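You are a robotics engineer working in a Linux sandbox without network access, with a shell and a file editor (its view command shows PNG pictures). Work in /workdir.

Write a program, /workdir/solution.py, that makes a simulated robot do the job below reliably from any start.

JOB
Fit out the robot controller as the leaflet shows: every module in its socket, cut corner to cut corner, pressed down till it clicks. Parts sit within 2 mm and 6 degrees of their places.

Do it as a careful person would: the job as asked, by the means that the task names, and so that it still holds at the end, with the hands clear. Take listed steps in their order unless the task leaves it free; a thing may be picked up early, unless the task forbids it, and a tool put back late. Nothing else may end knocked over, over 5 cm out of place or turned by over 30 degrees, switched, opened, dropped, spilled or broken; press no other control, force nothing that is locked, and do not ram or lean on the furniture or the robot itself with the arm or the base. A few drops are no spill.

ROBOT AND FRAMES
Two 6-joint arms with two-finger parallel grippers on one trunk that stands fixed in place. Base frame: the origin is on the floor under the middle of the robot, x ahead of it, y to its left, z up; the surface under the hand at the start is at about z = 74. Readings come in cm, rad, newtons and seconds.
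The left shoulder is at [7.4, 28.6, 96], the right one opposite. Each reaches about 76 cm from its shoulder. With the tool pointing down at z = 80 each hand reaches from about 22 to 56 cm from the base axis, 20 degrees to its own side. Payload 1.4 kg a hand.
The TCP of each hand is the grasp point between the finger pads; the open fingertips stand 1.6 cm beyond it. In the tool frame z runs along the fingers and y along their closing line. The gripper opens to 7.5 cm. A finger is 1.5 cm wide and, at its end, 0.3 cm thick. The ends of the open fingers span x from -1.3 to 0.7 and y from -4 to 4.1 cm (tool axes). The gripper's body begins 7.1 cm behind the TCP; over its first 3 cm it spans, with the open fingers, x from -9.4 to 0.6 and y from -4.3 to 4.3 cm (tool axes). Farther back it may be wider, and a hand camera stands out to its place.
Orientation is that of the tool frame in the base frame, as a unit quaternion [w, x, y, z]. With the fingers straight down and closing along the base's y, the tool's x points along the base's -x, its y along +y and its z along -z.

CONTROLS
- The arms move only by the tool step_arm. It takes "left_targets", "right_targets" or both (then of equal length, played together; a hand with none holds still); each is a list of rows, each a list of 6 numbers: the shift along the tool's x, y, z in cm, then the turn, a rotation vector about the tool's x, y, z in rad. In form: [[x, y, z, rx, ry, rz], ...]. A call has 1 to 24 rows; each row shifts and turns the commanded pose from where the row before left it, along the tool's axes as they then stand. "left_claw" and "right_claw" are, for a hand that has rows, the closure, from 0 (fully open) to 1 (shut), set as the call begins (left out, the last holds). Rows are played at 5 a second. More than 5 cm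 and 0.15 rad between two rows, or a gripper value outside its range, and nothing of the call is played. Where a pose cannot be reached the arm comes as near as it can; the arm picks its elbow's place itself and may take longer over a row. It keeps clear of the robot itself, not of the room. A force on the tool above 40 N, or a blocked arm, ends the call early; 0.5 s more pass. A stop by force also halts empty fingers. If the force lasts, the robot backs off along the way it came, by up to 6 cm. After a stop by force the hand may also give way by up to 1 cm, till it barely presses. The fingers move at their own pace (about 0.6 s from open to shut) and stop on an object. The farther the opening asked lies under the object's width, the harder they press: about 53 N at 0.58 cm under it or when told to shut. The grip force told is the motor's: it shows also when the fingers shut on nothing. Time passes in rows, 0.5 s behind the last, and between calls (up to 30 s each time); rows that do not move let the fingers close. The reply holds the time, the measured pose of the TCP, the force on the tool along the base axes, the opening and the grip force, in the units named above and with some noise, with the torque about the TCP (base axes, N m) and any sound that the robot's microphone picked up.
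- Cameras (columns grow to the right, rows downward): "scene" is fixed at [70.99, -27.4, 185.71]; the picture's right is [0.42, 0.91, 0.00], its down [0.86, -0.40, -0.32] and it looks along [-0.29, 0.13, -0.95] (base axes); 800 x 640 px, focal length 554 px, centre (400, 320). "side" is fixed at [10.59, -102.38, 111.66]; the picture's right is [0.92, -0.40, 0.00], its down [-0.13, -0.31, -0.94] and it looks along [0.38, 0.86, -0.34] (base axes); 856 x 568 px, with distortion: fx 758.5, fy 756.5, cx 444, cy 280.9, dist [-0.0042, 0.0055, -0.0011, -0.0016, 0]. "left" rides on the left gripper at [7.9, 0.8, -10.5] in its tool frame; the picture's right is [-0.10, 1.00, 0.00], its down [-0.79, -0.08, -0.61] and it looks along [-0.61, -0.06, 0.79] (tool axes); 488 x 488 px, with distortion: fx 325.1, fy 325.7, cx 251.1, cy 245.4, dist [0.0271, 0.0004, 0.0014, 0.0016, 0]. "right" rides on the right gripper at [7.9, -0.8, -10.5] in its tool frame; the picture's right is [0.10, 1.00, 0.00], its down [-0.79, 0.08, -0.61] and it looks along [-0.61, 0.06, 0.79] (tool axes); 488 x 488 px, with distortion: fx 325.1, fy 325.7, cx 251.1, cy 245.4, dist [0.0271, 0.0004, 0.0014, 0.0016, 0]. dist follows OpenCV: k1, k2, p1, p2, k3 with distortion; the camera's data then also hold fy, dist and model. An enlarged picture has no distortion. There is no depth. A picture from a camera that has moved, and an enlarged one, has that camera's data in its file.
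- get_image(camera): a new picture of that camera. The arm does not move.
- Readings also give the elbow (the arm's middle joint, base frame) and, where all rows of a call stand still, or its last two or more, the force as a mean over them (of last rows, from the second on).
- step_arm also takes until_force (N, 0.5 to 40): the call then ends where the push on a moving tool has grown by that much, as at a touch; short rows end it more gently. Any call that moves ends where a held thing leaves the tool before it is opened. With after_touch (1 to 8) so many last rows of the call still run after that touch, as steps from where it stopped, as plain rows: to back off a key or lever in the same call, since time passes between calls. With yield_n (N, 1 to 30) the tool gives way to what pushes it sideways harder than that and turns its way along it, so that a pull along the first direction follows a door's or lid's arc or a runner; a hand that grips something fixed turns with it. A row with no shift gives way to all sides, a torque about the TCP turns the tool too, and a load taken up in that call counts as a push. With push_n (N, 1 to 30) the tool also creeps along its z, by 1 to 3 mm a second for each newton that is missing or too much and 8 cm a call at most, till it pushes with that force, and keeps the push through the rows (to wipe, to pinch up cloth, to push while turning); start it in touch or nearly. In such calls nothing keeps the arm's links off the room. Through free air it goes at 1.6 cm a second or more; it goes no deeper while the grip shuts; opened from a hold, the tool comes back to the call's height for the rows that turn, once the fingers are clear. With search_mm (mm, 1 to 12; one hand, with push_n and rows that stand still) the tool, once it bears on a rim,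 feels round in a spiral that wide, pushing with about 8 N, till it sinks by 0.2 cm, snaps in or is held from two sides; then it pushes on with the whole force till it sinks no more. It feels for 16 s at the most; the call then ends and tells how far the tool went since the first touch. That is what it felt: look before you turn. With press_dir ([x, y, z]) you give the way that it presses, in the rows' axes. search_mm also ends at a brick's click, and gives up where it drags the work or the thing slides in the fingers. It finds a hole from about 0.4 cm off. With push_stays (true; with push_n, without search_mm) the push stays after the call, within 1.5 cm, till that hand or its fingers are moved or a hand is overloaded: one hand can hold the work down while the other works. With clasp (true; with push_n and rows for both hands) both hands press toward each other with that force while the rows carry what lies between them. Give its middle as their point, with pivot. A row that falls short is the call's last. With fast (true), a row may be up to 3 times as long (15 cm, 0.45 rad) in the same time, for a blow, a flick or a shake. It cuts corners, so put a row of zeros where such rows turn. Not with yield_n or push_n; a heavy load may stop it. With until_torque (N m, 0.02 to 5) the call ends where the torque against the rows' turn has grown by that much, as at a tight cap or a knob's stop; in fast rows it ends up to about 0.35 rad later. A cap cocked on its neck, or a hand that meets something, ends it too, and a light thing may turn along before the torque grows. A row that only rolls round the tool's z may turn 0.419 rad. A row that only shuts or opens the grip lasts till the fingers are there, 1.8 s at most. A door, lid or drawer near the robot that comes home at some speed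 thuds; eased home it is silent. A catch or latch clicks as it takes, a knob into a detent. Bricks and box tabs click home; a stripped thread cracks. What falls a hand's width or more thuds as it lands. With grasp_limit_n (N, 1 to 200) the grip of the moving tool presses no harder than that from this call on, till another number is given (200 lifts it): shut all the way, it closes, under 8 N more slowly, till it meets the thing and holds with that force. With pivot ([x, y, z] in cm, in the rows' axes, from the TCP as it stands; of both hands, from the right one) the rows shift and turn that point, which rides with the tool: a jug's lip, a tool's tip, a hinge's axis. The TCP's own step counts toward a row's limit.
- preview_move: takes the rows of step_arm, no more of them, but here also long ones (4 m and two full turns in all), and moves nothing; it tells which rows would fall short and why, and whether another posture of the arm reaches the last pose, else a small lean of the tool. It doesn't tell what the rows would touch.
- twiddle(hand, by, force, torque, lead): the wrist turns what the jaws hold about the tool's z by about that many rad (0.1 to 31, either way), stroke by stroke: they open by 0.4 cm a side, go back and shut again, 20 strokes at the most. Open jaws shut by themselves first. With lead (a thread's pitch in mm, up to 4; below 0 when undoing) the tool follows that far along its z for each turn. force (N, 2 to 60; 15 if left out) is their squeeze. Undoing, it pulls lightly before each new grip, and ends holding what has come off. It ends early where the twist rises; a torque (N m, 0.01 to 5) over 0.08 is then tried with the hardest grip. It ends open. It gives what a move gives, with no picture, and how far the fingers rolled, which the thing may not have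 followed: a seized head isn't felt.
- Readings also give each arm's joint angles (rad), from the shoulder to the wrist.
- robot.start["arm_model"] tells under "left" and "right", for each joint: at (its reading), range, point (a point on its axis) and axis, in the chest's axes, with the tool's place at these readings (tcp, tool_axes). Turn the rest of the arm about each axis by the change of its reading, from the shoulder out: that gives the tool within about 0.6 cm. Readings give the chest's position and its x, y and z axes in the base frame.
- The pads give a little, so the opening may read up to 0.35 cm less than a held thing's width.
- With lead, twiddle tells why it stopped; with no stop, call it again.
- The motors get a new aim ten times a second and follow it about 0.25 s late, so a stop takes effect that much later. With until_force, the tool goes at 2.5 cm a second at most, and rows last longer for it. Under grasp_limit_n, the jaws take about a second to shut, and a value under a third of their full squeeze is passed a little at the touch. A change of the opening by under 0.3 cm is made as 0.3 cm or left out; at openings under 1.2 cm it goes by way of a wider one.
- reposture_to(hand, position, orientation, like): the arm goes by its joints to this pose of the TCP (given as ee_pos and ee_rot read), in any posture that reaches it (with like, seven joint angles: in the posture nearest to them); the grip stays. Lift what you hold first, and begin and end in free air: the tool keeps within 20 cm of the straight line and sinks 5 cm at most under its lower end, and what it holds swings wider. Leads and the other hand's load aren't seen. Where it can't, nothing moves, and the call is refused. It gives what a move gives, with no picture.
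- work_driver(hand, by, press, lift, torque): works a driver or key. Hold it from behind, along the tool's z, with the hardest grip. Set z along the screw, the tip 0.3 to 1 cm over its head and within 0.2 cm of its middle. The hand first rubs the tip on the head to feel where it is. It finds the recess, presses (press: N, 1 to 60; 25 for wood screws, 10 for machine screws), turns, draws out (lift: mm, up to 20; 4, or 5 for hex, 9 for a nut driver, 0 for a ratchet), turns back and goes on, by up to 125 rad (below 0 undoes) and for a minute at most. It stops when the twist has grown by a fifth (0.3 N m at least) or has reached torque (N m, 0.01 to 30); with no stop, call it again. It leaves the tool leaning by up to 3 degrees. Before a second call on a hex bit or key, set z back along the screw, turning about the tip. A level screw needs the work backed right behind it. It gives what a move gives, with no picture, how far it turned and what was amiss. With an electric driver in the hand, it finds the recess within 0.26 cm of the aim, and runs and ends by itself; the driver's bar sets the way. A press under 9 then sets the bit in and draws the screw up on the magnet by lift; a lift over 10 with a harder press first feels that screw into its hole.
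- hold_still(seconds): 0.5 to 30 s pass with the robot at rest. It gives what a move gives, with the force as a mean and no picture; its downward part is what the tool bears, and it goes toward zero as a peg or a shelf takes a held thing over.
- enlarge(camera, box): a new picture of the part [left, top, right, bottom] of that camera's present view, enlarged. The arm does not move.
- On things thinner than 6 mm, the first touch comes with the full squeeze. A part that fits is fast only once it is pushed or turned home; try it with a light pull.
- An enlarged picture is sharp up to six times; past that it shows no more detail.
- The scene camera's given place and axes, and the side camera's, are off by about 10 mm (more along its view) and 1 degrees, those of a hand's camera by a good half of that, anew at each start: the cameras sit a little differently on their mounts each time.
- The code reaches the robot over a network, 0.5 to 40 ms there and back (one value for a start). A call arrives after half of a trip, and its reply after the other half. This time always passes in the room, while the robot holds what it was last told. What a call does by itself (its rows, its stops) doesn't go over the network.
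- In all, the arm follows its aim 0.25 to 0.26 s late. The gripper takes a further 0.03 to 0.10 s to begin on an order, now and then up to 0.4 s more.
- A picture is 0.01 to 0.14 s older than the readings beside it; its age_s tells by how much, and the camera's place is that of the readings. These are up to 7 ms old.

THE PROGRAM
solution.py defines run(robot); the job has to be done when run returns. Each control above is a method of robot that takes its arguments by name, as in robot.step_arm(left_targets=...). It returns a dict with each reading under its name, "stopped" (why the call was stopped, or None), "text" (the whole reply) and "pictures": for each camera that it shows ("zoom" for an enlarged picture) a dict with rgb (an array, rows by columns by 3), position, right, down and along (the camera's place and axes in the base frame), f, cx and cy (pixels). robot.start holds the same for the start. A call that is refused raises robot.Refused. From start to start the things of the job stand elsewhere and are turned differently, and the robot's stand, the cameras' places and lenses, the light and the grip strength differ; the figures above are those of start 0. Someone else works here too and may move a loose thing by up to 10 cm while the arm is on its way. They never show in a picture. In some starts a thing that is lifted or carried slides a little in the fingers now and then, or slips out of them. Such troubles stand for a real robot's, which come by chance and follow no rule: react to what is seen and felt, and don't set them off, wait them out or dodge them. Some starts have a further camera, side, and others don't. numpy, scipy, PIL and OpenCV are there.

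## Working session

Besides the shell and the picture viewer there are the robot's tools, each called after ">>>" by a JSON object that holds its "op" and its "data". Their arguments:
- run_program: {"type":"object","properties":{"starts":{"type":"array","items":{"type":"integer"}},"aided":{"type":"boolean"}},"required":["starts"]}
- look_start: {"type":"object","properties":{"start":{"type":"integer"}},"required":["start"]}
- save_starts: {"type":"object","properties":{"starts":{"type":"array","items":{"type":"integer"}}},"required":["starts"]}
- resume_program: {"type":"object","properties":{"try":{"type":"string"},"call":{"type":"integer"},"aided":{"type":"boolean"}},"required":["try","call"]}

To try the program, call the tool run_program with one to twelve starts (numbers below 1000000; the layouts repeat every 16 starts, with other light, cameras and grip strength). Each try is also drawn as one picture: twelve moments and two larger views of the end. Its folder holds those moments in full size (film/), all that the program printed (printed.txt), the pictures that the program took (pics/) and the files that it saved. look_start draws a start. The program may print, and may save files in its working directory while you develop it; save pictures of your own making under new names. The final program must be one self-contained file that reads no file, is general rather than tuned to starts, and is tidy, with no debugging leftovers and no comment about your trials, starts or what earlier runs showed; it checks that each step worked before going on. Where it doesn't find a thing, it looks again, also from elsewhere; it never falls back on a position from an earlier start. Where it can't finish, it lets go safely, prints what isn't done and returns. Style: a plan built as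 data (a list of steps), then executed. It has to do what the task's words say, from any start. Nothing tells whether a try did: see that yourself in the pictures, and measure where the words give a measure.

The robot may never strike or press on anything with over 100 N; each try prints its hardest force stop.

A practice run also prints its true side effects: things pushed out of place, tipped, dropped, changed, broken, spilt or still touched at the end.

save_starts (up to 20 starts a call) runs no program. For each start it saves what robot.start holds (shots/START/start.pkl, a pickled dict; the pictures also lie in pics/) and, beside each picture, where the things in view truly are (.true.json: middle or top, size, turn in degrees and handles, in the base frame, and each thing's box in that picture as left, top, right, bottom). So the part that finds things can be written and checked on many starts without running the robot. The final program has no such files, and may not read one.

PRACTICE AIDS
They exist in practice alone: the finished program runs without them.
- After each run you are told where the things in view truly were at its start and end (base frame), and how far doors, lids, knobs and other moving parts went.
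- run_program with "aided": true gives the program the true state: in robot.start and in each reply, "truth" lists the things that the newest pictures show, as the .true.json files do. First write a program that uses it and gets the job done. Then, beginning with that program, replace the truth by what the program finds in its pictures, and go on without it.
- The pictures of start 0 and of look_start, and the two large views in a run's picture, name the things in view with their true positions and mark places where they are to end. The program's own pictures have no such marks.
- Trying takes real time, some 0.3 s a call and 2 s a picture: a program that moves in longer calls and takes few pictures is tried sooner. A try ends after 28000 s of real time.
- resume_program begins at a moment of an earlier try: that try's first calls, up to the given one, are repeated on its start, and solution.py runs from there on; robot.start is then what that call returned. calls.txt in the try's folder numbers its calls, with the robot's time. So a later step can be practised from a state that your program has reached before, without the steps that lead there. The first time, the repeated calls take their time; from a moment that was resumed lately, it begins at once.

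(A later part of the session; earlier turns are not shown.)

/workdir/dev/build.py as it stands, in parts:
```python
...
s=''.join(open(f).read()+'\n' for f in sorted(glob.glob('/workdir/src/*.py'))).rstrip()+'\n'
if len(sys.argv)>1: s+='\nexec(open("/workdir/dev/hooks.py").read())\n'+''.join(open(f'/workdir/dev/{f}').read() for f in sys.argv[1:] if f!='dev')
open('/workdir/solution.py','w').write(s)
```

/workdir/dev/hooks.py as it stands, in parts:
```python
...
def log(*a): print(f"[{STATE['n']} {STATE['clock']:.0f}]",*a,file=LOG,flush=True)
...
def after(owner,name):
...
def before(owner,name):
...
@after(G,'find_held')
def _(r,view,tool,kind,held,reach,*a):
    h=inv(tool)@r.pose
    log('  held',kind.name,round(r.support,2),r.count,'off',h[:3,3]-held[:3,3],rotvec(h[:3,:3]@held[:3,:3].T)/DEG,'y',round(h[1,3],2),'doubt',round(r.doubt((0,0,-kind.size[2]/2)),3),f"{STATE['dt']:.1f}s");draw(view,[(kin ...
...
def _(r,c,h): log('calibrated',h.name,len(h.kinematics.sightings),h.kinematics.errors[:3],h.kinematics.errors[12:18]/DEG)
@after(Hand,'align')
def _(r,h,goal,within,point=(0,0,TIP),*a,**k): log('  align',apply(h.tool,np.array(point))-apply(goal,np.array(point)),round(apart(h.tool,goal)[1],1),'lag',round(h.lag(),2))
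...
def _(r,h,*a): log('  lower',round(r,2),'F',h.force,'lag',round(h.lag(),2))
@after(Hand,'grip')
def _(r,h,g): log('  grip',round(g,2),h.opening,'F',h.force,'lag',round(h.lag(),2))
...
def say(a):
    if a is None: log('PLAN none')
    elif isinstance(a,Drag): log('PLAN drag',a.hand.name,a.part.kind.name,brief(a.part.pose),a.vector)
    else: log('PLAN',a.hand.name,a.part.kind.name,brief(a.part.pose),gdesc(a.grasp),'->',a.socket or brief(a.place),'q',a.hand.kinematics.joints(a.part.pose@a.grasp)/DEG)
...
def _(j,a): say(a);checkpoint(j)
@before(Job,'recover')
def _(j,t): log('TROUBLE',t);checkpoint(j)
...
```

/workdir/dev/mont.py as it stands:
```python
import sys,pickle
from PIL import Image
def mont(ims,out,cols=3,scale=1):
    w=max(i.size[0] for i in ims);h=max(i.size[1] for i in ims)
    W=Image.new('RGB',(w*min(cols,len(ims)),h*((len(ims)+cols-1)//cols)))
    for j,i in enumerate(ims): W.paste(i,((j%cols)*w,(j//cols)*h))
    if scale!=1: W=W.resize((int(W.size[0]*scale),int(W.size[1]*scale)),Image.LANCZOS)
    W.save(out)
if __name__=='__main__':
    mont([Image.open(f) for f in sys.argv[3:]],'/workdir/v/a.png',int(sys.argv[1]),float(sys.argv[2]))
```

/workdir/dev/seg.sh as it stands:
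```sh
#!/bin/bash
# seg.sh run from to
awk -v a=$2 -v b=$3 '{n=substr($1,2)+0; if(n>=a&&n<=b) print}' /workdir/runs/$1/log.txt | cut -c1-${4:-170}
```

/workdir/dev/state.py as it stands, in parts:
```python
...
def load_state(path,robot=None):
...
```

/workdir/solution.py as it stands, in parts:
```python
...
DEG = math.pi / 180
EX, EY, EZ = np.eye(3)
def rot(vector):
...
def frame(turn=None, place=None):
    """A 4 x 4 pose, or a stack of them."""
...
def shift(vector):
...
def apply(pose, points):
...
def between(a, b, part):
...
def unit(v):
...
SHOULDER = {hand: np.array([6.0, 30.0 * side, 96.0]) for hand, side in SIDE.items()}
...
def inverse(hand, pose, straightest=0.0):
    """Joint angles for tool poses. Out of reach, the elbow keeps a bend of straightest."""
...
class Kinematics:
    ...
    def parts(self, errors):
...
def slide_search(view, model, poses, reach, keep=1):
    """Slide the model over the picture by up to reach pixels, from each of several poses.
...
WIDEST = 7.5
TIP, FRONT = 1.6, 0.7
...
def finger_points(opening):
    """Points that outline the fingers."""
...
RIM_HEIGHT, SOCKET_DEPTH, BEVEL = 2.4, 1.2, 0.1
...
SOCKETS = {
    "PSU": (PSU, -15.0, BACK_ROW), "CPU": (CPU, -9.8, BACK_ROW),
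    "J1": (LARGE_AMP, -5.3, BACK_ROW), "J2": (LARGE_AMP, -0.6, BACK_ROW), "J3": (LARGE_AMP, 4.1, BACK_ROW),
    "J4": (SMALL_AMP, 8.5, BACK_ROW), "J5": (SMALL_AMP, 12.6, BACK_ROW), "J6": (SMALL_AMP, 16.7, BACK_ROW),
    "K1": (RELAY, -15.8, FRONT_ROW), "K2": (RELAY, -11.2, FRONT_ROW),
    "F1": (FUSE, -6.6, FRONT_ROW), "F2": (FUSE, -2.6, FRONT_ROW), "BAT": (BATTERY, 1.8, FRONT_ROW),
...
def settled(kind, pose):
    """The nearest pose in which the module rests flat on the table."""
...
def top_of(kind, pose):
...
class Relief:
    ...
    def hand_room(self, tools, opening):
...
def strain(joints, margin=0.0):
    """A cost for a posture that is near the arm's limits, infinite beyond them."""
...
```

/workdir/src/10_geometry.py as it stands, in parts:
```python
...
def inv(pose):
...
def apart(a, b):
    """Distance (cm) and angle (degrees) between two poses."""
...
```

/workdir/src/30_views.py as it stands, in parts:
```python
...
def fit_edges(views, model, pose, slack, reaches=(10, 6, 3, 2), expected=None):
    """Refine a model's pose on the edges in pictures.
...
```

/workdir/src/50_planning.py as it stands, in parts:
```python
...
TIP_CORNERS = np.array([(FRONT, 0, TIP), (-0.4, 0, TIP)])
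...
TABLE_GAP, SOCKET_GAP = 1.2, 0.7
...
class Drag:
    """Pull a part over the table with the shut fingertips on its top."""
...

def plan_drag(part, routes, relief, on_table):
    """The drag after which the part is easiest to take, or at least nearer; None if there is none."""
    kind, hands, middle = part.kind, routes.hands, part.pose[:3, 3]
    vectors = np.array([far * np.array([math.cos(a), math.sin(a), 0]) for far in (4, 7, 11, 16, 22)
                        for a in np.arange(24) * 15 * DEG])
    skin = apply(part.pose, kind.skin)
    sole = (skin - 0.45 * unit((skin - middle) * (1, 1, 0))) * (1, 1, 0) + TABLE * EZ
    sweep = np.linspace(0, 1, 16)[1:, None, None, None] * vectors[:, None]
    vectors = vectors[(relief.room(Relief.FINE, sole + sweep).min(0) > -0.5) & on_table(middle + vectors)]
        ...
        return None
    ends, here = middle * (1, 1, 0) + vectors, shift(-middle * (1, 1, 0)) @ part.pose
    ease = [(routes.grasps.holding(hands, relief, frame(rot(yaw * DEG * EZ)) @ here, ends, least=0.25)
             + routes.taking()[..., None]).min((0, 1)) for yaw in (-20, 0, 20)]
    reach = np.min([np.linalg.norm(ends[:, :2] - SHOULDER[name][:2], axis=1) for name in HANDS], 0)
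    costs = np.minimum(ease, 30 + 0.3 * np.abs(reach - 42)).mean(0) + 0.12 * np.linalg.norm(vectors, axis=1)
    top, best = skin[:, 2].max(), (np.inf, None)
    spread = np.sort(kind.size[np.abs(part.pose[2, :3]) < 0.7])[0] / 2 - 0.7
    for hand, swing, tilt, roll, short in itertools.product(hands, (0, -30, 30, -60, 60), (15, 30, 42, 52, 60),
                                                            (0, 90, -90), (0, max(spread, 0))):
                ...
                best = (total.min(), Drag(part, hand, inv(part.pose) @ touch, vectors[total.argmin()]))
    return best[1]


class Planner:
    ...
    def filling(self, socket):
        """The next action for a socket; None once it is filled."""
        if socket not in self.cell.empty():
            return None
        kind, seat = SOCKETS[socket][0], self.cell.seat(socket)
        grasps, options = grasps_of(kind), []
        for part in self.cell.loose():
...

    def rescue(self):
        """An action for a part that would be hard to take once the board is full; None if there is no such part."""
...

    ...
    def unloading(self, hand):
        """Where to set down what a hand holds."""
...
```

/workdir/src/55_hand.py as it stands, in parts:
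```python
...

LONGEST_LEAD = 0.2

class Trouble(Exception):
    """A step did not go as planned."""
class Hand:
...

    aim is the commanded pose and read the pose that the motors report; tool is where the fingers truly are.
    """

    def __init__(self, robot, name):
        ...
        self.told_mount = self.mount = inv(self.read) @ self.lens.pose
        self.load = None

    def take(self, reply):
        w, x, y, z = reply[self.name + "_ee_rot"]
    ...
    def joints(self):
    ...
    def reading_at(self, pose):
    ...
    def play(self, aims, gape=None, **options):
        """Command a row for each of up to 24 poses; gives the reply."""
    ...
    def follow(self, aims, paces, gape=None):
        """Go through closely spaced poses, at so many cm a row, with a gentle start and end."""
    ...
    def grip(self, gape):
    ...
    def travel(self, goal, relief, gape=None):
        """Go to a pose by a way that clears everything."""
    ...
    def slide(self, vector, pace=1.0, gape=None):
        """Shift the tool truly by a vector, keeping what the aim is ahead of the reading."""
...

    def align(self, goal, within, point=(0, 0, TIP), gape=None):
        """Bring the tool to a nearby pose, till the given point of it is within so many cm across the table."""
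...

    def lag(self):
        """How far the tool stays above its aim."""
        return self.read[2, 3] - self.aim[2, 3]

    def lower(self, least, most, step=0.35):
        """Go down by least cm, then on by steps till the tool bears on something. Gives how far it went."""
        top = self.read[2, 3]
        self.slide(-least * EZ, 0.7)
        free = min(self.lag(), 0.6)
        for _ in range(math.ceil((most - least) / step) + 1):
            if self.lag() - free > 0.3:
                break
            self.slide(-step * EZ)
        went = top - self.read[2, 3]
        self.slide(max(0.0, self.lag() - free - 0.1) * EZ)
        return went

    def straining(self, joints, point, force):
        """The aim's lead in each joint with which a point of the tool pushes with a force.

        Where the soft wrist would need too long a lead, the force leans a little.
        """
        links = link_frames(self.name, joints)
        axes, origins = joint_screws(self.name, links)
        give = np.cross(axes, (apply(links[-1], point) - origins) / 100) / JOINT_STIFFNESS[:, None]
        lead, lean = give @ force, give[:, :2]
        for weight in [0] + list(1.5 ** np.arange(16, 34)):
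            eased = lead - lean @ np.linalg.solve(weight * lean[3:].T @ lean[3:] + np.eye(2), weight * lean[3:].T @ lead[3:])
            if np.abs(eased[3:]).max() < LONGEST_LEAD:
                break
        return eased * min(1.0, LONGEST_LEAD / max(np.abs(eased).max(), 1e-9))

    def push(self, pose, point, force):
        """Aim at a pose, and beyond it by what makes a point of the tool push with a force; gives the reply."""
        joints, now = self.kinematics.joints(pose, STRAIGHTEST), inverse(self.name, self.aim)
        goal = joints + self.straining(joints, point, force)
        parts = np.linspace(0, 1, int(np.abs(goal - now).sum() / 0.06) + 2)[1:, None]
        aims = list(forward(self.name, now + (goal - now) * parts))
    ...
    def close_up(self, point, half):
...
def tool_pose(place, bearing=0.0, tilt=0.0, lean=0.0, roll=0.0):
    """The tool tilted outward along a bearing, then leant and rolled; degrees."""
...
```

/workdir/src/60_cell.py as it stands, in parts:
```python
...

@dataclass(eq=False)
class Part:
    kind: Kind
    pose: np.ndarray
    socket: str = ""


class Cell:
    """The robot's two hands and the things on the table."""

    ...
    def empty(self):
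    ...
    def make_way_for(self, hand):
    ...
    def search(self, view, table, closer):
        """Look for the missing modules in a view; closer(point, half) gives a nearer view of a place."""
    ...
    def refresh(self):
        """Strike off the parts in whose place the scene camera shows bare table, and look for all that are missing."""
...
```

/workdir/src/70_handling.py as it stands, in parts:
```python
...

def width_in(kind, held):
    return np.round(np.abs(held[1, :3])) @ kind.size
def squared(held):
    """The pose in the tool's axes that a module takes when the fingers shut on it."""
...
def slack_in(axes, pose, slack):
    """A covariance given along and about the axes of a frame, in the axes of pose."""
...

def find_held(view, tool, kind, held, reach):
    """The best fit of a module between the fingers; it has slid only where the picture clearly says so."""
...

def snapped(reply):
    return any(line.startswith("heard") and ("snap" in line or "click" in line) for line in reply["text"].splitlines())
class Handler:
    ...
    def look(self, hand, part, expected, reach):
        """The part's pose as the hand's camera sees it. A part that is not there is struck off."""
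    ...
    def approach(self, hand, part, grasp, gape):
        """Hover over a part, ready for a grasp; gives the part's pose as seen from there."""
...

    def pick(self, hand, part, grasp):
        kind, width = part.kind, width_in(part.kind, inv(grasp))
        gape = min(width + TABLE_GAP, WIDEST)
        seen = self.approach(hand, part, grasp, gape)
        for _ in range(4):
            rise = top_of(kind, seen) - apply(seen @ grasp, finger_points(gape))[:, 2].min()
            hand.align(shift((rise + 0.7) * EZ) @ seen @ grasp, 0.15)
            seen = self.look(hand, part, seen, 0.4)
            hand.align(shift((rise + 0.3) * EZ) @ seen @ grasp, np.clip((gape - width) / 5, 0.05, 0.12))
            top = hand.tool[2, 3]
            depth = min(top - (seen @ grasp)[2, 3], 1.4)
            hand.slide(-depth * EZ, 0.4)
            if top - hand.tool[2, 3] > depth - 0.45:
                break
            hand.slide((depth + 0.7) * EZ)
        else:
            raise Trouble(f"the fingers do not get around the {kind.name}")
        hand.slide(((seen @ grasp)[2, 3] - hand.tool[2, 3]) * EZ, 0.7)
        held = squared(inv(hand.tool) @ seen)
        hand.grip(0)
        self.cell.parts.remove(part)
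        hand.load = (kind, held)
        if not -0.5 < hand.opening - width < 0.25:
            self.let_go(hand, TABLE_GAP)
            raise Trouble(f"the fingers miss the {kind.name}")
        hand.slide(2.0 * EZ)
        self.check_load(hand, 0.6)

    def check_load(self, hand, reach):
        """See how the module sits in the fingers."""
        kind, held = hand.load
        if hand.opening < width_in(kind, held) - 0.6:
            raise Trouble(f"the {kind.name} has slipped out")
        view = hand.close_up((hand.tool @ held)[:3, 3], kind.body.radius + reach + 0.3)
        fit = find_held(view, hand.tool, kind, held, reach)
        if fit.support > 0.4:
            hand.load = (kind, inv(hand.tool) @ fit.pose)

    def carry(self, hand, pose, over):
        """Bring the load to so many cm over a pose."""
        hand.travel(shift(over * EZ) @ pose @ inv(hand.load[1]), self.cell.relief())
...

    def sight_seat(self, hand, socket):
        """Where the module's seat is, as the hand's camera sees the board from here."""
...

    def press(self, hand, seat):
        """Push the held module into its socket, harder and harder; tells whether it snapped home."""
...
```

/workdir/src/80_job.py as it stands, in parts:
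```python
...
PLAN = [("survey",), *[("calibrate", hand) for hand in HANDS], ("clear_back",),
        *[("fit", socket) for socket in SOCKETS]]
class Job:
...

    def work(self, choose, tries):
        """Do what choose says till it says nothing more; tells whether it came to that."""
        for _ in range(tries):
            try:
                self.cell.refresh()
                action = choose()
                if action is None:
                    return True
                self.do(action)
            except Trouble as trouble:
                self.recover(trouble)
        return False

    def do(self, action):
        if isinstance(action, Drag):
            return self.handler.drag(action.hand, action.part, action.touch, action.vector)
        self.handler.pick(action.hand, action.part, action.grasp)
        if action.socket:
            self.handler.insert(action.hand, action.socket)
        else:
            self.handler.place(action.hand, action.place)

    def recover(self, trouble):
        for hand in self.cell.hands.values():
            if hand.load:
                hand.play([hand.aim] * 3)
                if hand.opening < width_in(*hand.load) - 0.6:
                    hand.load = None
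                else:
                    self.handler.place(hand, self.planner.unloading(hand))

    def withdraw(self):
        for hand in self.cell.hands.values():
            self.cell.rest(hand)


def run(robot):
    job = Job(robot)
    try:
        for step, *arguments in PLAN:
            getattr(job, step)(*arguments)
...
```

```bash
cd /workdir/runs; ../dev/seg.sh 012_start8 838 872 150 | grep -v "^.*push \[ -0"; ../dev/seg.sh 012_start8 1004 1030 150; cat > ../dev/helds.py <<'EOF'
import sys,re
for d in sys.argv[1:]:
  for l in open(d+'/log.txt'):
    m=re.search(r' held .*off \[(.*?)\] \[(.*?)\]',l)
    if m:
      o=list(map(float,m[1].split()));r=list(map(float,m[2].split()))
      if abs(r[1])>1.0 or max(abs(o[0]),abs(o[2]))>.17: print(d[-7:],l.rstrip()[:130])
EOF
python ../dev/helds.py 012*; ../dev/seg.sh 012_start8 297 316 150|grep -v '(.*yaw.*[0-9]$'
```

```text
[838 1065]   grip 0 3.51 F [-0.5  0.4  1. ] lag 0.01
[840 1067]   held safety relay 0.95 130 off [ 0.02  0.   -0.02] [ 0.16 -0.09  0.12] y 0.0 doubt 0.023 0.2s
[843 1070]   held safety relay 0.95 130 off [ 0.01 -0.   -0.01] [0.05 0.03 0.02] y 0.0 doubt 0.026 0.2s
[845 1072]   align [ 0.03  0.   -0.13] 0.2 lag -0.13
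[846 1072]   board 0.94 104 [ 0.11 -0.03 -0.04 -0.    0.11 -0.14]
[847 1072]   held safety relay 0.92 130 off [-0.  0.  0.] [-0.08 -0.01  0.01] y 0.0 doubt 0.023 0.2s
[850 1074]   align [-0.01 -0.   -0.15] 0.2 lag -0.31
[852 1077]   push [-0. -0. -4.] off [ 0.15 -0.06  1.1 ] F [ 0.1 -0.5 10.1]
[853 1078]   push [-0. -0. -8.] off [ 0.12 -0.08  1.06] F [-1.5  0.5 13.5]
[854 1079]   push [0. 0. 0.] off [0.16 0.04 1.15] F [-0.7  0.   5.9]
[858 1084]   align [ 0.02  0.12 -0.07] 0.3 lag -0.34
[859 1084]   board 0.94 121 [-0.06  0.01 -0.03 -0.1   0.02  0.04]
[860 1084]   held safety relay 0.91 130 off [-0.   -0.    0.01] [ 0.01 -0.01  0.03] y 0.0 doubt 0.023 0.2s
[864 1087]   align [-0.02 -0.02  0.05] 0.2 lag -0.25
[866 1090]   push [-0. -0. -4.] off [-0.17  0.02  0.56] F [-0.7  0.5  7.8]
[867 1091]   push [-0. -0. -8.] off [-0.2  -0.03  0.46] F [-1.2  0.2 12. ]
[870 1094] TEXT heard: snap
[871 1095]   push [0. 0. 0.] off [-0.13  0.05  0.02] F [-1.  -0.9  2.1]
[872 1096]   grip 4.3 4.29 F [0.  0.  0.6] lag 0.03
[1004 1246]   grip 0 1.29 F [0.  1.2 0. ] lag 0.14
[1006 1247]   held fuse carrier 0.95 99 off [-0. -0. -0.] [ 0.26 -0.01  0.09] y -0.0 doubt 0.033 0.2s
[1009 1250]   held fuse carrier 0.95 99 off [ 0.01  0.   -0.02] [-0.03 -0.03 -0.02] y -0.0 doubt 0.037 0.2s
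[1012 1254]   align [-0.11  0.05 -0.18] 0.2 lag -0.32
[1013 1254]   board 0.92 293 [ 0.12 -0.01  0.04  0.    0.   -0.12]
[1014 1254]   held fuse carrier 0.88 98 off [ 0.01  0.   -0.01] [-0.09  0.01 -0.11] y 0.0 doubt 0.036 0.2s
[1016 1256]   align [0.01 0.02 0.17] 0.3 lag -0.1
[1018 1258]   push [-0. -0. -4.] off [ 0.17 -0.03  1.1 ] F [0.7 0.5 9.2]
[1019 1259]   push [-0. -0. -8.] off [ 0.14 -0.01  1.05] F [-0.4 -0.6 10.9]
[1020 1260]   push [0. 0. 0.] off [ 0.19 -0.05  1.15] F [-0.5  0.7  4.8]
[1022 1263]   align [-0.03  0.06  0.18] 0.3 lag -0.31
[1023 1263]   board 0.94 301 [ 0.06  0.01  0.04 -0.08 -0.1  -0.04]
[1024 1263]   held fuse carrier 0.96 99 off [-0.01 -0.    0.01] [-0.02 -0.06  0.13] y 0.0 doubt 0.031 0.2s
[1027 1266]   align [-0.01 -0.01  0.04] 0.3 lag 0.22
[1029 1269]   push [-0. -0. -4.] off [-0.12  0.04  0.62] F [-0.9  0.3  4.5]
[1030 1270]   push [-0. -0. -8.] off [-0.12  0.11  0.44] F [-1.9 -0.2  9.4]
_start0 [204 291]   held processor module 0.95 106 off [ 0.25  0.03 -0.07] [-0.21  2.19 -0.1 ] y -0.01 doubt 0.394 0.2s
_start0 [208 293]   held processor module 0.95 137 off [ 0.04 -0.    0.07] [ 0.04  1.29 -0.03] y -0.01 doubt 0.053 0.2s
_start0 [867 1090]   held fuse carrier 0.91 97 off [-0.41  0.05  0.7 ] [-0.06  1.53 -0.01] y 0.04 doubt 0.083 0.1s
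_start0 [1107 1375]   held grey terminal block 0.92 111 off [ 0.19 -0.02 -0.27] [-0.04  0.16 -0.32] y -0.02 doubt 0.025 0.2s
_start8 [225 315]   held processor module 0.92 165 off [0.12 0.   0.21] [ 0.38 -1.58 -0.28] y -0.0 doubt 0.023 0.2s
_start8 [331 445]   held large amplifier 0.95 146 off [-0.18  0.01  0.27] [ 0.11 -1.08 -0.01] y 0.01 doubt 0.05 0.3s
_start8 [355 474]   held large amplifier 0.83 129 off [ 0.05 -0.    0.24] [ 0.02 -0.08  0.02] y 0.0 doubt 0.043 0.3s
_start8 [465 599]   held large amplifier 0.91 122 off [0.29 0.01 0.16] [ 0.02 -2.05 -0.01] y 0.01 doubt 0.028 0.2s
_start8 [600 766]   held small amplifier 0.84 100 off [0.15 0.   0.14] [ 0.12  4.52 -0.07] y 0.0 doubt 0.486 0.2s
_start8 [657 836]   held small amplifier 0.86 133 off [-0.23  0.01  0.26] [ 0.22 -2.8  -0.46] y 0.02 doubt 0.07 0.3s
_start8 [786 1002]   held safety relay 0.9 129 off [-0.18 -0.   -0.06] [-0.14  0.07  0.07] y -0.0 doubt 0.027 0.2s
_start8 [1285 1562]   held red terminal block 0.88 139 off [ 0.13 -0.02  0.21] [0.09 9.37 0.04] y -0.01 doubt 0.045 0.2s
_start8 [1303 1583]   held red terminal block 0.87 132 off [-0.14 -0.02  0.02] [-0.22 -7.84  0.33] y -0.04 doubt 0.05 0.2s
_start8 [1322 1605]   held red terminal block 0.89 120 off [-0.56  0.04  0.86] [-0.07  0.49  0.07] y 0.01 doubt 0.074 0.2s
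_start8 [1339 1629]   held red terminal block 0.88 132 off [-0.02 -0.01  0.38] [0.03 7.5  0.05] y -0.0 doubt 0.069 0.2s
[297 398] PLAN left large amplifier (26.1,30.1,77.60)-y/0 yaw0 x45 -> J1 q [-0.87 59.02 90.56 77.74 90.35  1.84]
[300 403]   near large amplifier 0.94 144 (26.1,30.1,77.60)-y/0 yaw0 off [-0.01 -0.04  0.  ] 0.2 doubt 0.04 0.3s
[301 404]   align [-0.01 -0.01  0.05] 0.1 lag 0.19
[302 404]   near large amplifier 0.84 144 (26.1,30.1,77.60)-y/0 yaw0 off [ 0.01 -0.01 -0.  ] 0.0 doubt 0.041 0.3s
[303 406]   align [ 0.05 -0.01  0.05] 0.2 lag 0.15
[306 411]   grip 0 2.55 F [ 1.  -0.4  0.4] lag 0.21
[308 412]   held large amplifier 0.94 108 off [ 0.04 -0.01 -0.02] [ 0.1   0.15 -0.29] y -0.01 doubt 0.037 0.2s
[309 415] STOPPED stopped in row 11 (left hand): the held thing left the tool; the commanded pose is now the measured one
[309 415] TROUBLE the left arm was stopped: stopped in row 11 (left hand): the held thing left the tool; the commanded pose is now the measured one
[315 420] PLAN left large amplifier (34.9,47.2,75.30)+x/0 yaw163 y40 -> (32.0,30.0,77.50)+z/0 yaw-120 q [-16.82  27.47 146.81 -26.11 129.53  46.24]
```

```bash
cd /workdir/dev; cat > h1.py <<'EOF'
from lib import *
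rows=[]
for f in sorted(glob.glob('/workdir/runs/012*/cases/*held.pkl')):
    view,tool,kind,held,reach=load_state(f)
    def refined(pose, slide, turn):
        pose = tool @ squared(inv(tool) @ pose)
        return fit_edges([view], kind, pose, slack_in(tool, pose, (slide, 0.05, slide, 0.008, turn, 0.008)),(12, 8, 6, 4, 3, 2))
    k=refined(tool@held,.15,.008);b=find_held(view,tool,kind,held,reach)
    d=(inv(tool)@k.pose)[:3,3]-held[:3,3]
    rows.append(k.support)
    if k.support<.75 or np.linalg.norm(d)>.15 or b.support>k.support: print(f[18:24],f[-13:-9],kind.name[:10],reach,f'kept {k.support:.2f} {k.count}',d[[0,2]].round(2),f'best {b.support:.2f} {b.count}',((inv(tool)@b.pose)[:3,3]-held[:3,3])[[0,2]].round(2),round(apart(b.pose,k.pose)[1],1))
print(len(rows),np.percentile(rows,[0,5,25,50]))
EOF
python h1.py; cd ../runs/012_start8;  python ../../dev/mont.py 4 0.75 dbg/0328_near.jpg dbg/0331_held.jpg dbg/0335_held.jpg dbg/0355_held.jpg dbg/0465_held.jpg dbg/0225_held.jpg ../012_start0/dbg/0867_held.jpg ../012_start0/dbg/1107_held.jpg 2>&1 | tail -1; ls dbg | sed -n 30,50p | tr '\n' ' '
```

```text
start0 0204 processor  1.0 kept 0.82 136 [ 0.17 -0.16] best 0.95 106 [ 0.25 -0.07] 2.3
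start0 0391 large ampl 0.6 kept 0.72 120 [-0.06 -0.07] best 0.72 120 [-0.06 -0.07] 0.0
start0 0867 fuse carri 1.0 kept 0.77 93 [0. 0.] best 0.91 97 [-0.41  0.7 ] 1.4
start0 1107 grey termi 0.6 kept 0.92 111 [ 0.19 -0.27] best 0.92 111 [ 0.19 -0.27] 0.0
start8 0124 large ampl 0.6 kept 0.60 141 [ 0.07 -0.08] best 0.60 141 [ 0.07 -0.08] 0.0
start8 0225 processor  1.0 kept 0.55 158 [0.19 0.15] best 0.92 165 [0.12 0.21] 1.3
start8 0331 large ampl 1.0 kept 0.77 120 [-0.04  0.13] best 0.95 146 [-0.18  0.27] 1.0
start8 0355 large ampl 1.0 kept 0.83 129 [0.05 0.24] best 0.83 129 [0.05 0.24] 0.0
start8 0465 large ampl 0.6 kept 0.53 121 [0.17 0.07] best 0.91 122 [0.29 0.16] 2.3
start8 0600 small ampl 0.4 kept 0.71 132 [-0.  0.] best 0.84 100 [0.15 0.14] 4.6
start8 0657 small ampl 1.0 kept 0.75 98 [-0.07  0.23] best 0.86 133 [-0.23  0.26] 2.8
start8 0786 safety rel 0.6 kept 0.90 129 [-0.18 -0.06] best 0.90 129 [-0.18 -0.06] 0.0
start8 0790 safety rel 1.0 kept 0.81 129 [-0. -0.] best 0.91 129 [-0.07  0.13] 0.3
start8 1133 backup bat 0.6 kept 0.71 103 [ 0.09 -0.11] best 0.87 78 [ 0.04 -0.17] 0.2
start8 1248 green term 0.6 kept 0.92 107 [-0.17  0.03] best 0.92 107 [-0.17  0.03] 0.0
start8 1285 red termin 0.4 kept 0.74 127 [ 0.02 -0.04] best 0.88 139 [0.13 0.21] 9.4
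start8 1303 red termin 0.4 kept 0.52 108 [-0.03  0.13] best 0.87 132 [-0.14  0.02] 7.9
start8 1322 red termin 0.4 kept 0.60 125 [0.04 0.1 ] best 0.89 120 [-0.56  0.86] 0.2
start8 1339 red termin 1.0 kept 0.67 95 [-0.1   0.17] best 0.88 132 [-0.02  0.38] 7.6
173 [0.516 0.73  0.868 0.907]
FileNotFoundError: [Errno 2] No such file or directory: 'dbg/0328_near.jpg'
0278_held.jpg 0281_held.jpg 0283_board.jpg 0284_held.jpg 0300_near.jpg 0302_near.jpg 0308_held.jpg 0315_survey.jpg 0318_near.jpg 0320_near.jpg 0327_held.jpg 0331_held.jpg 0340_near.jpg 0344_near.jpg 0346_near.jpg 0352_held.jpg 0355_held.jpg 0358_board.jpg 0359_held.jpg 0376_near.jpg 0378_near.jpg 
```

```bash
cd /workdir/runs/012_start8;  python ../../dev/mont.py 4 0.75 dbg/0327_held.jpg dbg/0331_held.jpg dbg/0352_held.jpg dbg/0355_held.jpg ../012_start0/dbg/020[04]_held.jpg ../012_start0/dbg/0867_held.jpg ../012_start0/dbg/1107_held.jpg dbg/0465_held.jpg dbg/022[0-5]_held.jpg; ../../dev/seg.sh 012_start0 183 212 140 | grep -v push
```

```text
[183 259] PLAN right processor module (47.8,-38.9,75.00)+x/0 yaw105 y45 -> CPU q [-20.14  30.93 134.41 -26.73  64.71 -29.42]
[190 273]   near processor module 0.91 193 (47.8,-39.0,74.94)+x/0 yaw106 off [ 0.01 -0.03 -0.06] 0.5 doubt 0.029 0.3s
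[191 275]   align [-0.13  0.09 -0.12] 0.4 lag 0.04
[192 275]   near processor module 0.91 171 (47.8,-39.0,74.92)+x/0 yaw106 off [ 0.04 -0.02 -0.02] 0.1 doubt 0.025 0.3s
[195 277]   align [0.03 0.05 0.  ] 0.3 lag 0.06
[198 282]   grip 0 7.14 F [ 0.2 -0.7  0.5] lag 0.05
[200 283]   held processor module 0.88 133 off [ 0.01 -0.03  0.01] [0.26 0.06 0.08] y -0.03 doubt 0.056 0.2s
[204 291]   held processor module 0.95 106 off [ 0.25  0.03 -0.07] [-0.21  2.19 -0.1 ] y -0.01 doubt 0.394 0.2s
[206 293]   align [-0.14  0.01 -0.29] 0.4 lag -0.6
[207 293]   board 0.85 256 [-0.1  -0.03  0.08  0.02  0.05  0.26]
[208 293]   held processor module 0.95 137 off [ 0.04 -0.    0.07] [ 0.04  1.29 -0.03] y -0.01 doubt 0.053 0.2s
```

View /workdir/v/a.png

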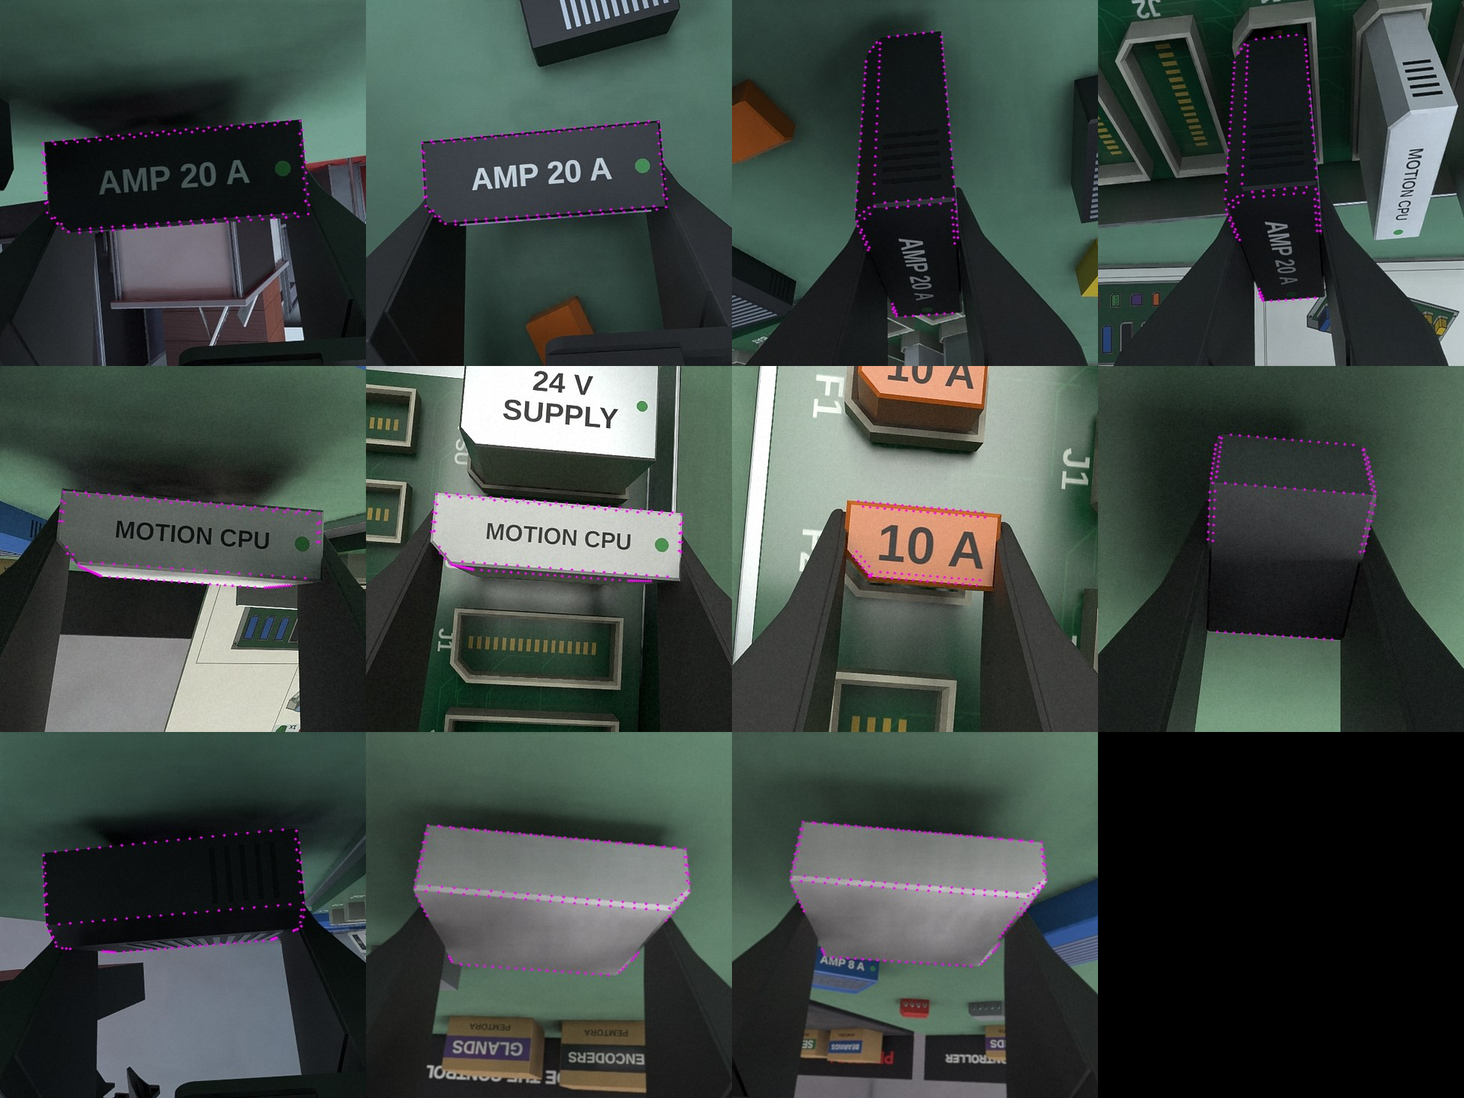

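```bash
cd /workdir; ls -l --time-style=full-iso runs/012*/{solution.py,log.txt,dbg/*survey.jpg} | awk '{print $7,$9}'
python - <<'EOF'
s=open('src/55_hand.py').read()
i=s.index('    def align');j=s.index('    def straining')
s=s[:i]+'''    def lag(self):
        """How far the tool stays above its aim."""
        return self.read[2, 3] - self.aim[2, 3]

    def sink(self, goal, within=1.0, point=(0, 0, TIP), step=0.35):
        """Go down to a pose in short steps, steering a point of the tool by the readings to within so many cm.

        Ends early where the tool bears on something. Gives how far it stays above the pose.
        """
        wanted, point, stalls = self.reading_at(goal), np.array([*point, 1]), 0
        free = self.lag()
        for _ in range(40):
            miss = ((wanted - self.read) @ point)[:3]
            across, level = np.linalg.norm(miss[:2]), miss[2] > -0.1
            steady = across < within * (1 + 0.2 * stalls) and apart(wanted, self.read)[1] < 0.8 + 0.2 * stalls
            if (level and steady) or self.lag() > free + 1.4:
                break
            stalls += level
            down = np.clip(miss[2], -step if across < 0.3 else -step / 3, 0)
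            mend = between(self.read, shift(-miss[2] * EZ) @ wanted, 0.9 if across > 0.2 else 0.7) @ inv(self.read)
            self.follow([shift(down * EZ) @ mend @ self.aim], 1.0)
            free = min(free, self.lag())
        self.trail = inverse(self.name, self.aim) - self.joints
        return -miss[2]

    def touch_down(self, most, step=0.3):
        """Go on down till the tool bears on something, and ease off; tells whether it met anything."""
        free = self.lag()
        for _ in range(math.ceil(most / step)):
            self.slide(-step * EZ)
            free = min(free, self.lag())
            if self.lag() > free + 0.55:
                self.slide((self.lag() - free - 0.15) * EZ)
                return True
        return False

'''+s[j:]
s=s.replace('''        goal = joints + self.straining(joints, point, force)''','''        goal = joints + self.trail + self.straining(joints, point, force)''')
s=s.replace('''        self.load = None

    def take''','''        self.load, self.trail = None, np.zeros(6)

    def take''')
s=s.replace("LONGEST_LEAD = 0.2","LONGEST_LEAD = 0.215")
s=s.replace('''    aim is the commanded pose and read the pose that the motors report; tool is where the fingers truly are.
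''','''    aim is the commanded pose and read the pose that the motors report; tool is where the fingers truly are.
    trail is how far each joint last stayed behind its aim in free air.
''')
open('src/55_hand.py','w').write(s)

s=open('src/50_planning.py').read()
s=s.replace('''def plan_drag(''','''def touches(hand, point):
    """Poses of the tool in which the tip of the shut fingers is at a point, each with a cost for its slant."""
    out = point - SHOULDER[hand.name]
    for swing, tilt, roll in itertools.product((0, -30, 30, -60, 60), (0, 15, 30, 42, 52, 60), (0, 90, -90)):
        touch = tool_pose(None, math.atan2(out[1], out[0]) / DEG + swing, tilt, 0, roll)
        tip = apply(touch, TIP_CORNERS)
        yield shift(point - tip[tip[:, 2] < tip[:, 2].min() + 0.05].mean(0)) @ touch, tilt / 60


def plan_drag(''')
i=s.index('    for hand, swing, tilt, roll, short');j=s.index('    return best[1]')
s=s[:i]+'''    for hand, short in itertools.product(hands, (0, max(spread, 0))):
        out = unit((middle - SHOULDER[hand.name]) * (1, 1, 0))
        for touch, slant in touches(hand, np.append((middle - short * out)[:2], top)):
            tools = shift(np.linspace(0, 1, 7)[:, None, None] * vectors) @ touch
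            effort = strain(hand.kinematics.joints(tools, rough=True), -2 * DEG).max(0)
            if np.isfinite(effort).any():
                total = np.where(relief.hand_room(tools, 0).min(0) > 0.3, costs + effort + 0.6 * short + slant, np.inf)
                if total.min() < best[0]:
                    best = (total.min(), Drag(part, hand, inv(part.pose) @ touch, vectors[total.argmin()]))
'''+s[j:]
s=s.replace('''def touches(''','''@dataclass
class Tamp:
    """Press a part that stands in its socket home with the shut fingertips."""
    part: object
    hand: object
    touch: np.ndarray


def touches(''',1)
s=s.replace('''        kind, seat = SOCKETS[socket][0], self.cell.seat(socket)
        grasps, options''','''        kind, seat = SOCKETS[socket][0], self.cell.seat(socket)
        grasps, options''')
s=s.replace('''    def rescue(self):''','''    def tamping(self, part):
        relief, options = self.cell.relief(part), []
        for hand in self.hands:
            for touch, slant in touches(hand, apply(part.pose, part.kind.size[2] / 2 * EZ)):
                if relief.hand_room(touch, 0) > 0.3:
                    options.append((strain(hand.kinematics.joints(touch)) + 3 * slant, hand, inv(part.pose) @ touch))
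        cost, hand, touch = min(options, key=lambda option: option[0], default=(np.inf, None, None))
        if not np.isfinite(cost):
            raise Trouble(f"no finger reaches the top of the {part.kind.name}")
        return Tamp(part, hand, touch)

    def rescue(self):''')
s=s.replace('''        if socket not in self.cell.empty():
            return None
''','''        for part in self.cell.parts:
            if part.socket == socket:
                return None if part.home else self.tamping(part)
''')
open('src/50_planning.py','w').write(s)
s=open('src/60_cell.py').read()
s=s.replace('''    socket: str = ""
''','''    socket: str = ""
    home: bool = False
''',1)
open('src/60_cell.py','w').write(s)

s=open('src/70_handling.py').read()
i=s.index('def find_held');j=s.index('def snapped')
s=s[:i]+'''def find_held(view, tool, kind, held, reach, trust=0.2):
    """The best fit of a module between the fingers. A fit far from held has to be better by trust."""
    sight = unit((held[:3, 3] - apply(inv(tool), view.pose[:3, 3])) * (1, 0, 1))
    pixels = view.f / np.linalg.norm((tool @ held)[:3, 3] - view.pose[:3, 3])
    guesses = [tool @ frame(rot(angle * DEG * EY), depth * min(reach, 1) * sight) @ held
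               for angle in np.arange(-12 * reach, 12 * reach + 1, 3) for depth in (-1, -0.5, 0, 0.5, 1)]

    def refined(pose, slide, turn):
        pose = tool @ squared(inv(tool) @ pose)
        return fit_edges([view], kind, pose, slack_in(tool, pose, (slide, 0.05, slide, 0.008, turn, 0.008)),
                         (12, 8, 6, 4, 3, 2))

    def merit(fit):
        far, turn = apart(fit.pose, tool @ held)
        return fit.support - min(trust, 0.25 * far + 0.035 * turn)

    places = [pose for _, pose in slide_search(view, kind, guesses, reach * pixels)[:5]]
    fits = [refined(tool @ held, 0.15, 0.008)] + [refined(pose, 1, 0.1) for pose in places]
    fits += [refined(frame((tool @ held)[:3, :3], pose[:3, 3]), 0.5, 0.008) for pose in places[:2]]
    return max(fits, key=merit)


'''+s[j:]
i=s.index('    def pick');j=s.index('    def sight_seat')
s=s[:i]+'''    def pick(self, hand, part, grasp):
        kind, width = part.kind, width_in(part.kind, inv(grasp))
        gape = min(width + TABLE_GAP, WIDEST)
        seen = self.approach(hand, part, grasp, gape)
        for _ in range(4):
            rise = top_of(kind, seen) - apply(seen @ grasp, finger_points(gape))[:, 2].min()
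            hand.sink(shift((rise + 0.8) * EZ) @ seen @ grasp, 0.2, step=0.6)
            seen = self.look(hand, part, seen, 0.4)
            hand.sink(shift((rise + 0.2) * EZ) @ seen @ grasp, np.clip((gape - width) / 4, 0.06, 0.2))
            if hand.sink(shift(max(0, rise - 0.5) * EZ) @ seen @ grasp, step=0.4) < 0.3:
                break
            hand.slide((hand.lag() + 2.2) * EZ)
        else:
            raise Trouble(f"the fingers do not get around the {kind.name}")
        hand.slide(((seen @ grasp)[2, 3] - hand.tool[2, 3]) * EZ, 0.7)
        held = squared(inv(hand.tool) @ seen)
        hand.grip(0)
        self.cell.parts.remove(part)
        hand.load = (kind, held)
        if not -0.5 < hand.opening - width < 0.25:
            self.let_go(hand, TABLE_GAP)
            raise Trouble(f"the fingers miss the {kind.name}")
        hand.slide(2.0 * EZ)
        self.check_load(hand, 0.6)

    def check_load(self, hand, reach, trust=0.2):
        """See how the module sits in the fingers."""
        kind, held = hand.load
        if hand.opening < width_in(kind, held) - 0.6:
            raise Trouble(f"the {kind.name} has slipped out")
        view = hand.close_up((hand.tool @ held)[:3, 3], kind.body.radius + reach + 0.3)
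        fit = find_held(view, hand.tool, kind, held, reach, trust)
        if fit.support > 0.4:
            hand.load = (kind, inv(hand.tool) @ fit.pose)

    def carry(self, hand, pose, over):
        """Bring the load to so many cm over a pose."""
        hand.travel(shift(over * EZ) @ pose @ inv(hand.load[1]), self.cell.relief())
        hand.play([hand.aim])
        self.check_load(hand, 1.0)

    def let_go(self, hand, gap):
        kind, held = hand.load
        gape = min(width_in(kind, held) + gap, WIDEST)
        hand.load = None
        hand.grip(gape)
        rise = top_of(kind, hand.tool @ held) - apply(hand.tool, finger_points(gape))[:, 2].min()
        hand.slide((rise + 1.2) * EZ, 0.6)

    def place(self, hand, pose):
        self.carry(hand, pose, 2.5)
        kind, held = hand.load
        hand.sink(shift(0.6 * EZ) @ pose @ inv(held), 0.4, step=0.7)
        hand.touch_down(2.4)
        part = Part(kind, settled(kind, hand.tool @ held))
        self.cell.parts.append(part)
        self.let_go(hand, TABLE_GAP)
        self.look(hand, part, part.pose, 0.8)

'''+s[j:]
i=s.index('    def press')
s=s[:i]+'''    def press(self, hand, tool, point):
        """Push down harder and harder toward a pose of the tool, and ease off. Tells what came of it."""
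        outcome = "stuck"
        for force in range(4, 38, 3):
            reply = hand.push(tool, point, -force * EZ)
            off = apply(hand.tool, point) - apply(tool, point)
            if snapped(reply):
                outcome = "home"
            elif np.linalg.norm(off[:2]) > 0.6 + 0.015 * force:
                outcome = "tipped"
            elif force >= 10 and off[2] > 0.75:
                outcome = "outside"
            if outcome != "stuck" or reply["stopped"]:
                break
        hand.push(shift(max(0.0, off[2]) * EZ) @ tool, point, np.zeros(3))
        return outcome

    def insert(self, hand, socket):
        kind, seat = hand.load[0], self.cell.seat(socket)
        self.carry(hand, seat, SOCKET_DEPTH + 1.7)
        for nudge in NUDGES:
            hand.sink(shift((SOCKET_DEPTH + 0.9) * EZ) @ seat @ inv(hand.load[1]), 0.25, step=0.6)
            seat = self.sight_seat(hand, socket)
            self.check_load(hand, 0.5)
            tool, foot = seat @ shift(nudge) @ inv(hand.load[1]), apply(hand.load[1], -kind.size[2] / 2 * EZ)
            hand.sink(shift((SOCKET_DEPTH + 0.2) * EZ) @ tool, 0.07, foot, step=0.25)
            hand.slide(-0.9 * EZ, 0.3)
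            outcome = self.press(hand, tool, foot)
            if outcome in ("home", "stuck"):
                self.cell.parts.append(Part(kind, self.cell.seat(socket), socket, outcome == "home"))
                return self.let_go(hand, SOCKET_GAP)
            hand.slide((SOCKET_DEPTH + 1.4 - (hand.tool @ hand.load[1] - seat)[2, 3]) * EZ, 0.5)
            if outcome == "tipped":
                self.check_load(hand, 2.5, trust=0.03)
                break
        raise Trouble(f"the {kind.name} does not go into {socket}")

    def tamp(self, hand, part, touch):
        kind, socket = part.kind, part.socket
        self.cell.make_way_for(hand)
        hand.travel(shift(3 * EZ) @ part.pose @ touch, self.cell.relief(), 0)
        hand.play([hand.aim])
        tool, tip = self.sight_seat(hand, socket) @ touch, apply(inv(touch), kind.size[2] / 2 * EZ)
        hand.sink(shift(1.3 * EZ) @ tool, 0.1, tip)
        hand.slide(-1.0 * EZ, 0.3)
        outcome = self.press(hand, tool, tip)
        part.home = outcome == "home" or (outcome == "stuck" and (hand.tool - tool)[2, 3] < 0.2)
        hand.slide(3 * EZ)

    def drag(self, hand, part, touch, vector):
        seen = self.approach(hand, part, touch, 0)
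        tip = apply(inv(seen @ touch), np.append((seen @ touch)[:2, 3], top_of(part.kind, seen)))
        hand.sink(shift(0.5 * EZ) @ seen @ touch, 0.2)
        self.cell.parts.remove(part)
        if hand.touch_down(2.0):
            start = hand.tool
            hand.push(start, tip, -6 * EZ)
            for way in np.linspace(0, 1, int(np.linalg.norm(vector) / 2.5) + 2)[1:]:
                hand.push(shift(way * vector) @ start, tip, 2.5 * unit(vector) - 6 * EZ)
            hand.push(shift(0.5 * EZ) @ hand.tool, tip, np.zeros(3))
        hand.slide(3 * EZ)
'''
s=s.replace('''def width_in(''','''NUDGES = [(0, 0, 0), (0, 0, 0), (0, 0.22, 0), (0, -0.22, 0), (0.22, 0, 0), (-0.22, 0, 0)]


def width_in(''',1)
s=s.replace("tip = apply(inv(seen @ touch), np.append((seen @ touch)[:2, 3], top_of(part.kind, seen)))","tip = TIP_CORNERS.mean(0)")
open('src/70_handling.py','w').write(s)

s=open('src/80_job.py').read()
i=s.index('    def work');j=s.index('    def withdraw')
s=s[:i]+'''    def work(self, choose, tries):
        """Do what choose says till it says nothing more; tells whether it came to that."""
        for _ in range(tries):
            try:
                self.unload()
                self.cell.refresh()
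                action = choose()
                if action is None:
                    return True
                self.do(action)
            except Trouble as trouble:
                self.note(trouble)
        return False

    def note(self, trouble):
        self.trouble = trouble

    def do(self, action):
        if isinstance(action, Drag):
            self.handler.drag(action.hand, action.part, action.touch, action.vector)
        elif isinstance(action, Tamp):
            self.handler.tamp(action.hand, action.part, action.touch)
        else:
            self.handler.pick(action.hand, action.part, action.grasp)
            if action.socket:
                self.handler.insert(action.hand, action.socket)
            else:
                self.handler.place(action.hand, action.place)

    def unload(self):
        """Set down whatever a hand still holds."""
        for hand in self.cell.hands.values():
            if hand.load:
                hand.play([hand.aim] * 3)
                if hand.opening < width_in(*hand.load) - 0.6:
                    hand.load = None
                else:
                    self.handler.place(hand, self.planner.unloading(hand))

'''+s[j:]
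s=s.replace("14):","16):")
open('src/80_job.py','w').write(s)
s=open('dev/hooks.py').read()
s=s.replace("@before(Job,'recover')","@before(Job,'note')")
i=s.index("@after(Hand,'align')");j=s.index("@after(Hand,'grip')")
s=s[:i]+'''@after(Hand,'sink')
def _(r,h,goal,within=1,point=(0,0,TIP),*a,**k): log('  sink',apply(h.tool,np.array(point))-apply(goal,np.array(point)),round(apart(h.tool,goal)[1],1),'lag',round(h.lag(),2))
@after(Hand,'touch_down')
def _(r,h,*a): log('  touch',r,'F',h.force,'lag',round(h.lag(),2),'z',round(apply(h.tool@h.load[1],h.load[0].body.corners)[:,2].min(),2) if h.load else '')
@after(Handler,'press')
def _(r,*a): log('  PRESS',r)
'''+s[j:]
s=s.replace("    elif isinstance(a,Drag)","    elif isinstance(a,Tamp): log('PLAN tamp',a.hand.name,a.part.socket)\n    elif isinstance(a,Drag)")
s=s.replace("def _(r,view,tool,kind,held,reach,*a):","def _(r,view,tool,kind,held,reach,*a,**k):")
open('dev/hooks.py','w').write(s)
EOF
cat > dev/sum.sh <<'EOF'
#!/bin/bash
# summary of the last N runs
cd /workdir/runs; for d in $(ls -d [0-9]* | tail -${1:-1}); do echo "== $d plans $(grep -c PLAN $d/log.txt) snaps $(grep -c 'heard: snap' $d/log.txt) $(tail -1 $d/printed.txt | cut -c1-100)"; grep -E "TROUBLE|STOPPED|TEXT|Error|survey missing \['|PRESS [^h]|PLAN (drag|tamp)|touch False" $d/log.txt | grep -v "heard: snap$" | grep -v "arm was stopped" | cut -c1-130; done; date
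EOF
chmod +x dev/sum.sh; python dev/build.py dev; python -m pyflakes solution.py 2>&1 | head
```

```text
00:43:41.421752738 runs/012_start0/dbg/0027_survey.jpg
01:15:12.165821843 runs/012_start0/log.txt
00:42:28.749104745 runs/012_start0/solution.py
00:43:32.409752409 runs/012_start8/dbg/0022_survey.jpg
00:52:18.341771631 runs/012_start8/dbg/0315_survey.jpg
01:03:10.841795479 runs/012_start8/dbg/0681_survey.jpg
01:22:10.253837124 runs/012_start8/log.txt
00:42:28.418170925 runs/012_start8/solution.py
python3.13: No module named pyflakes
```

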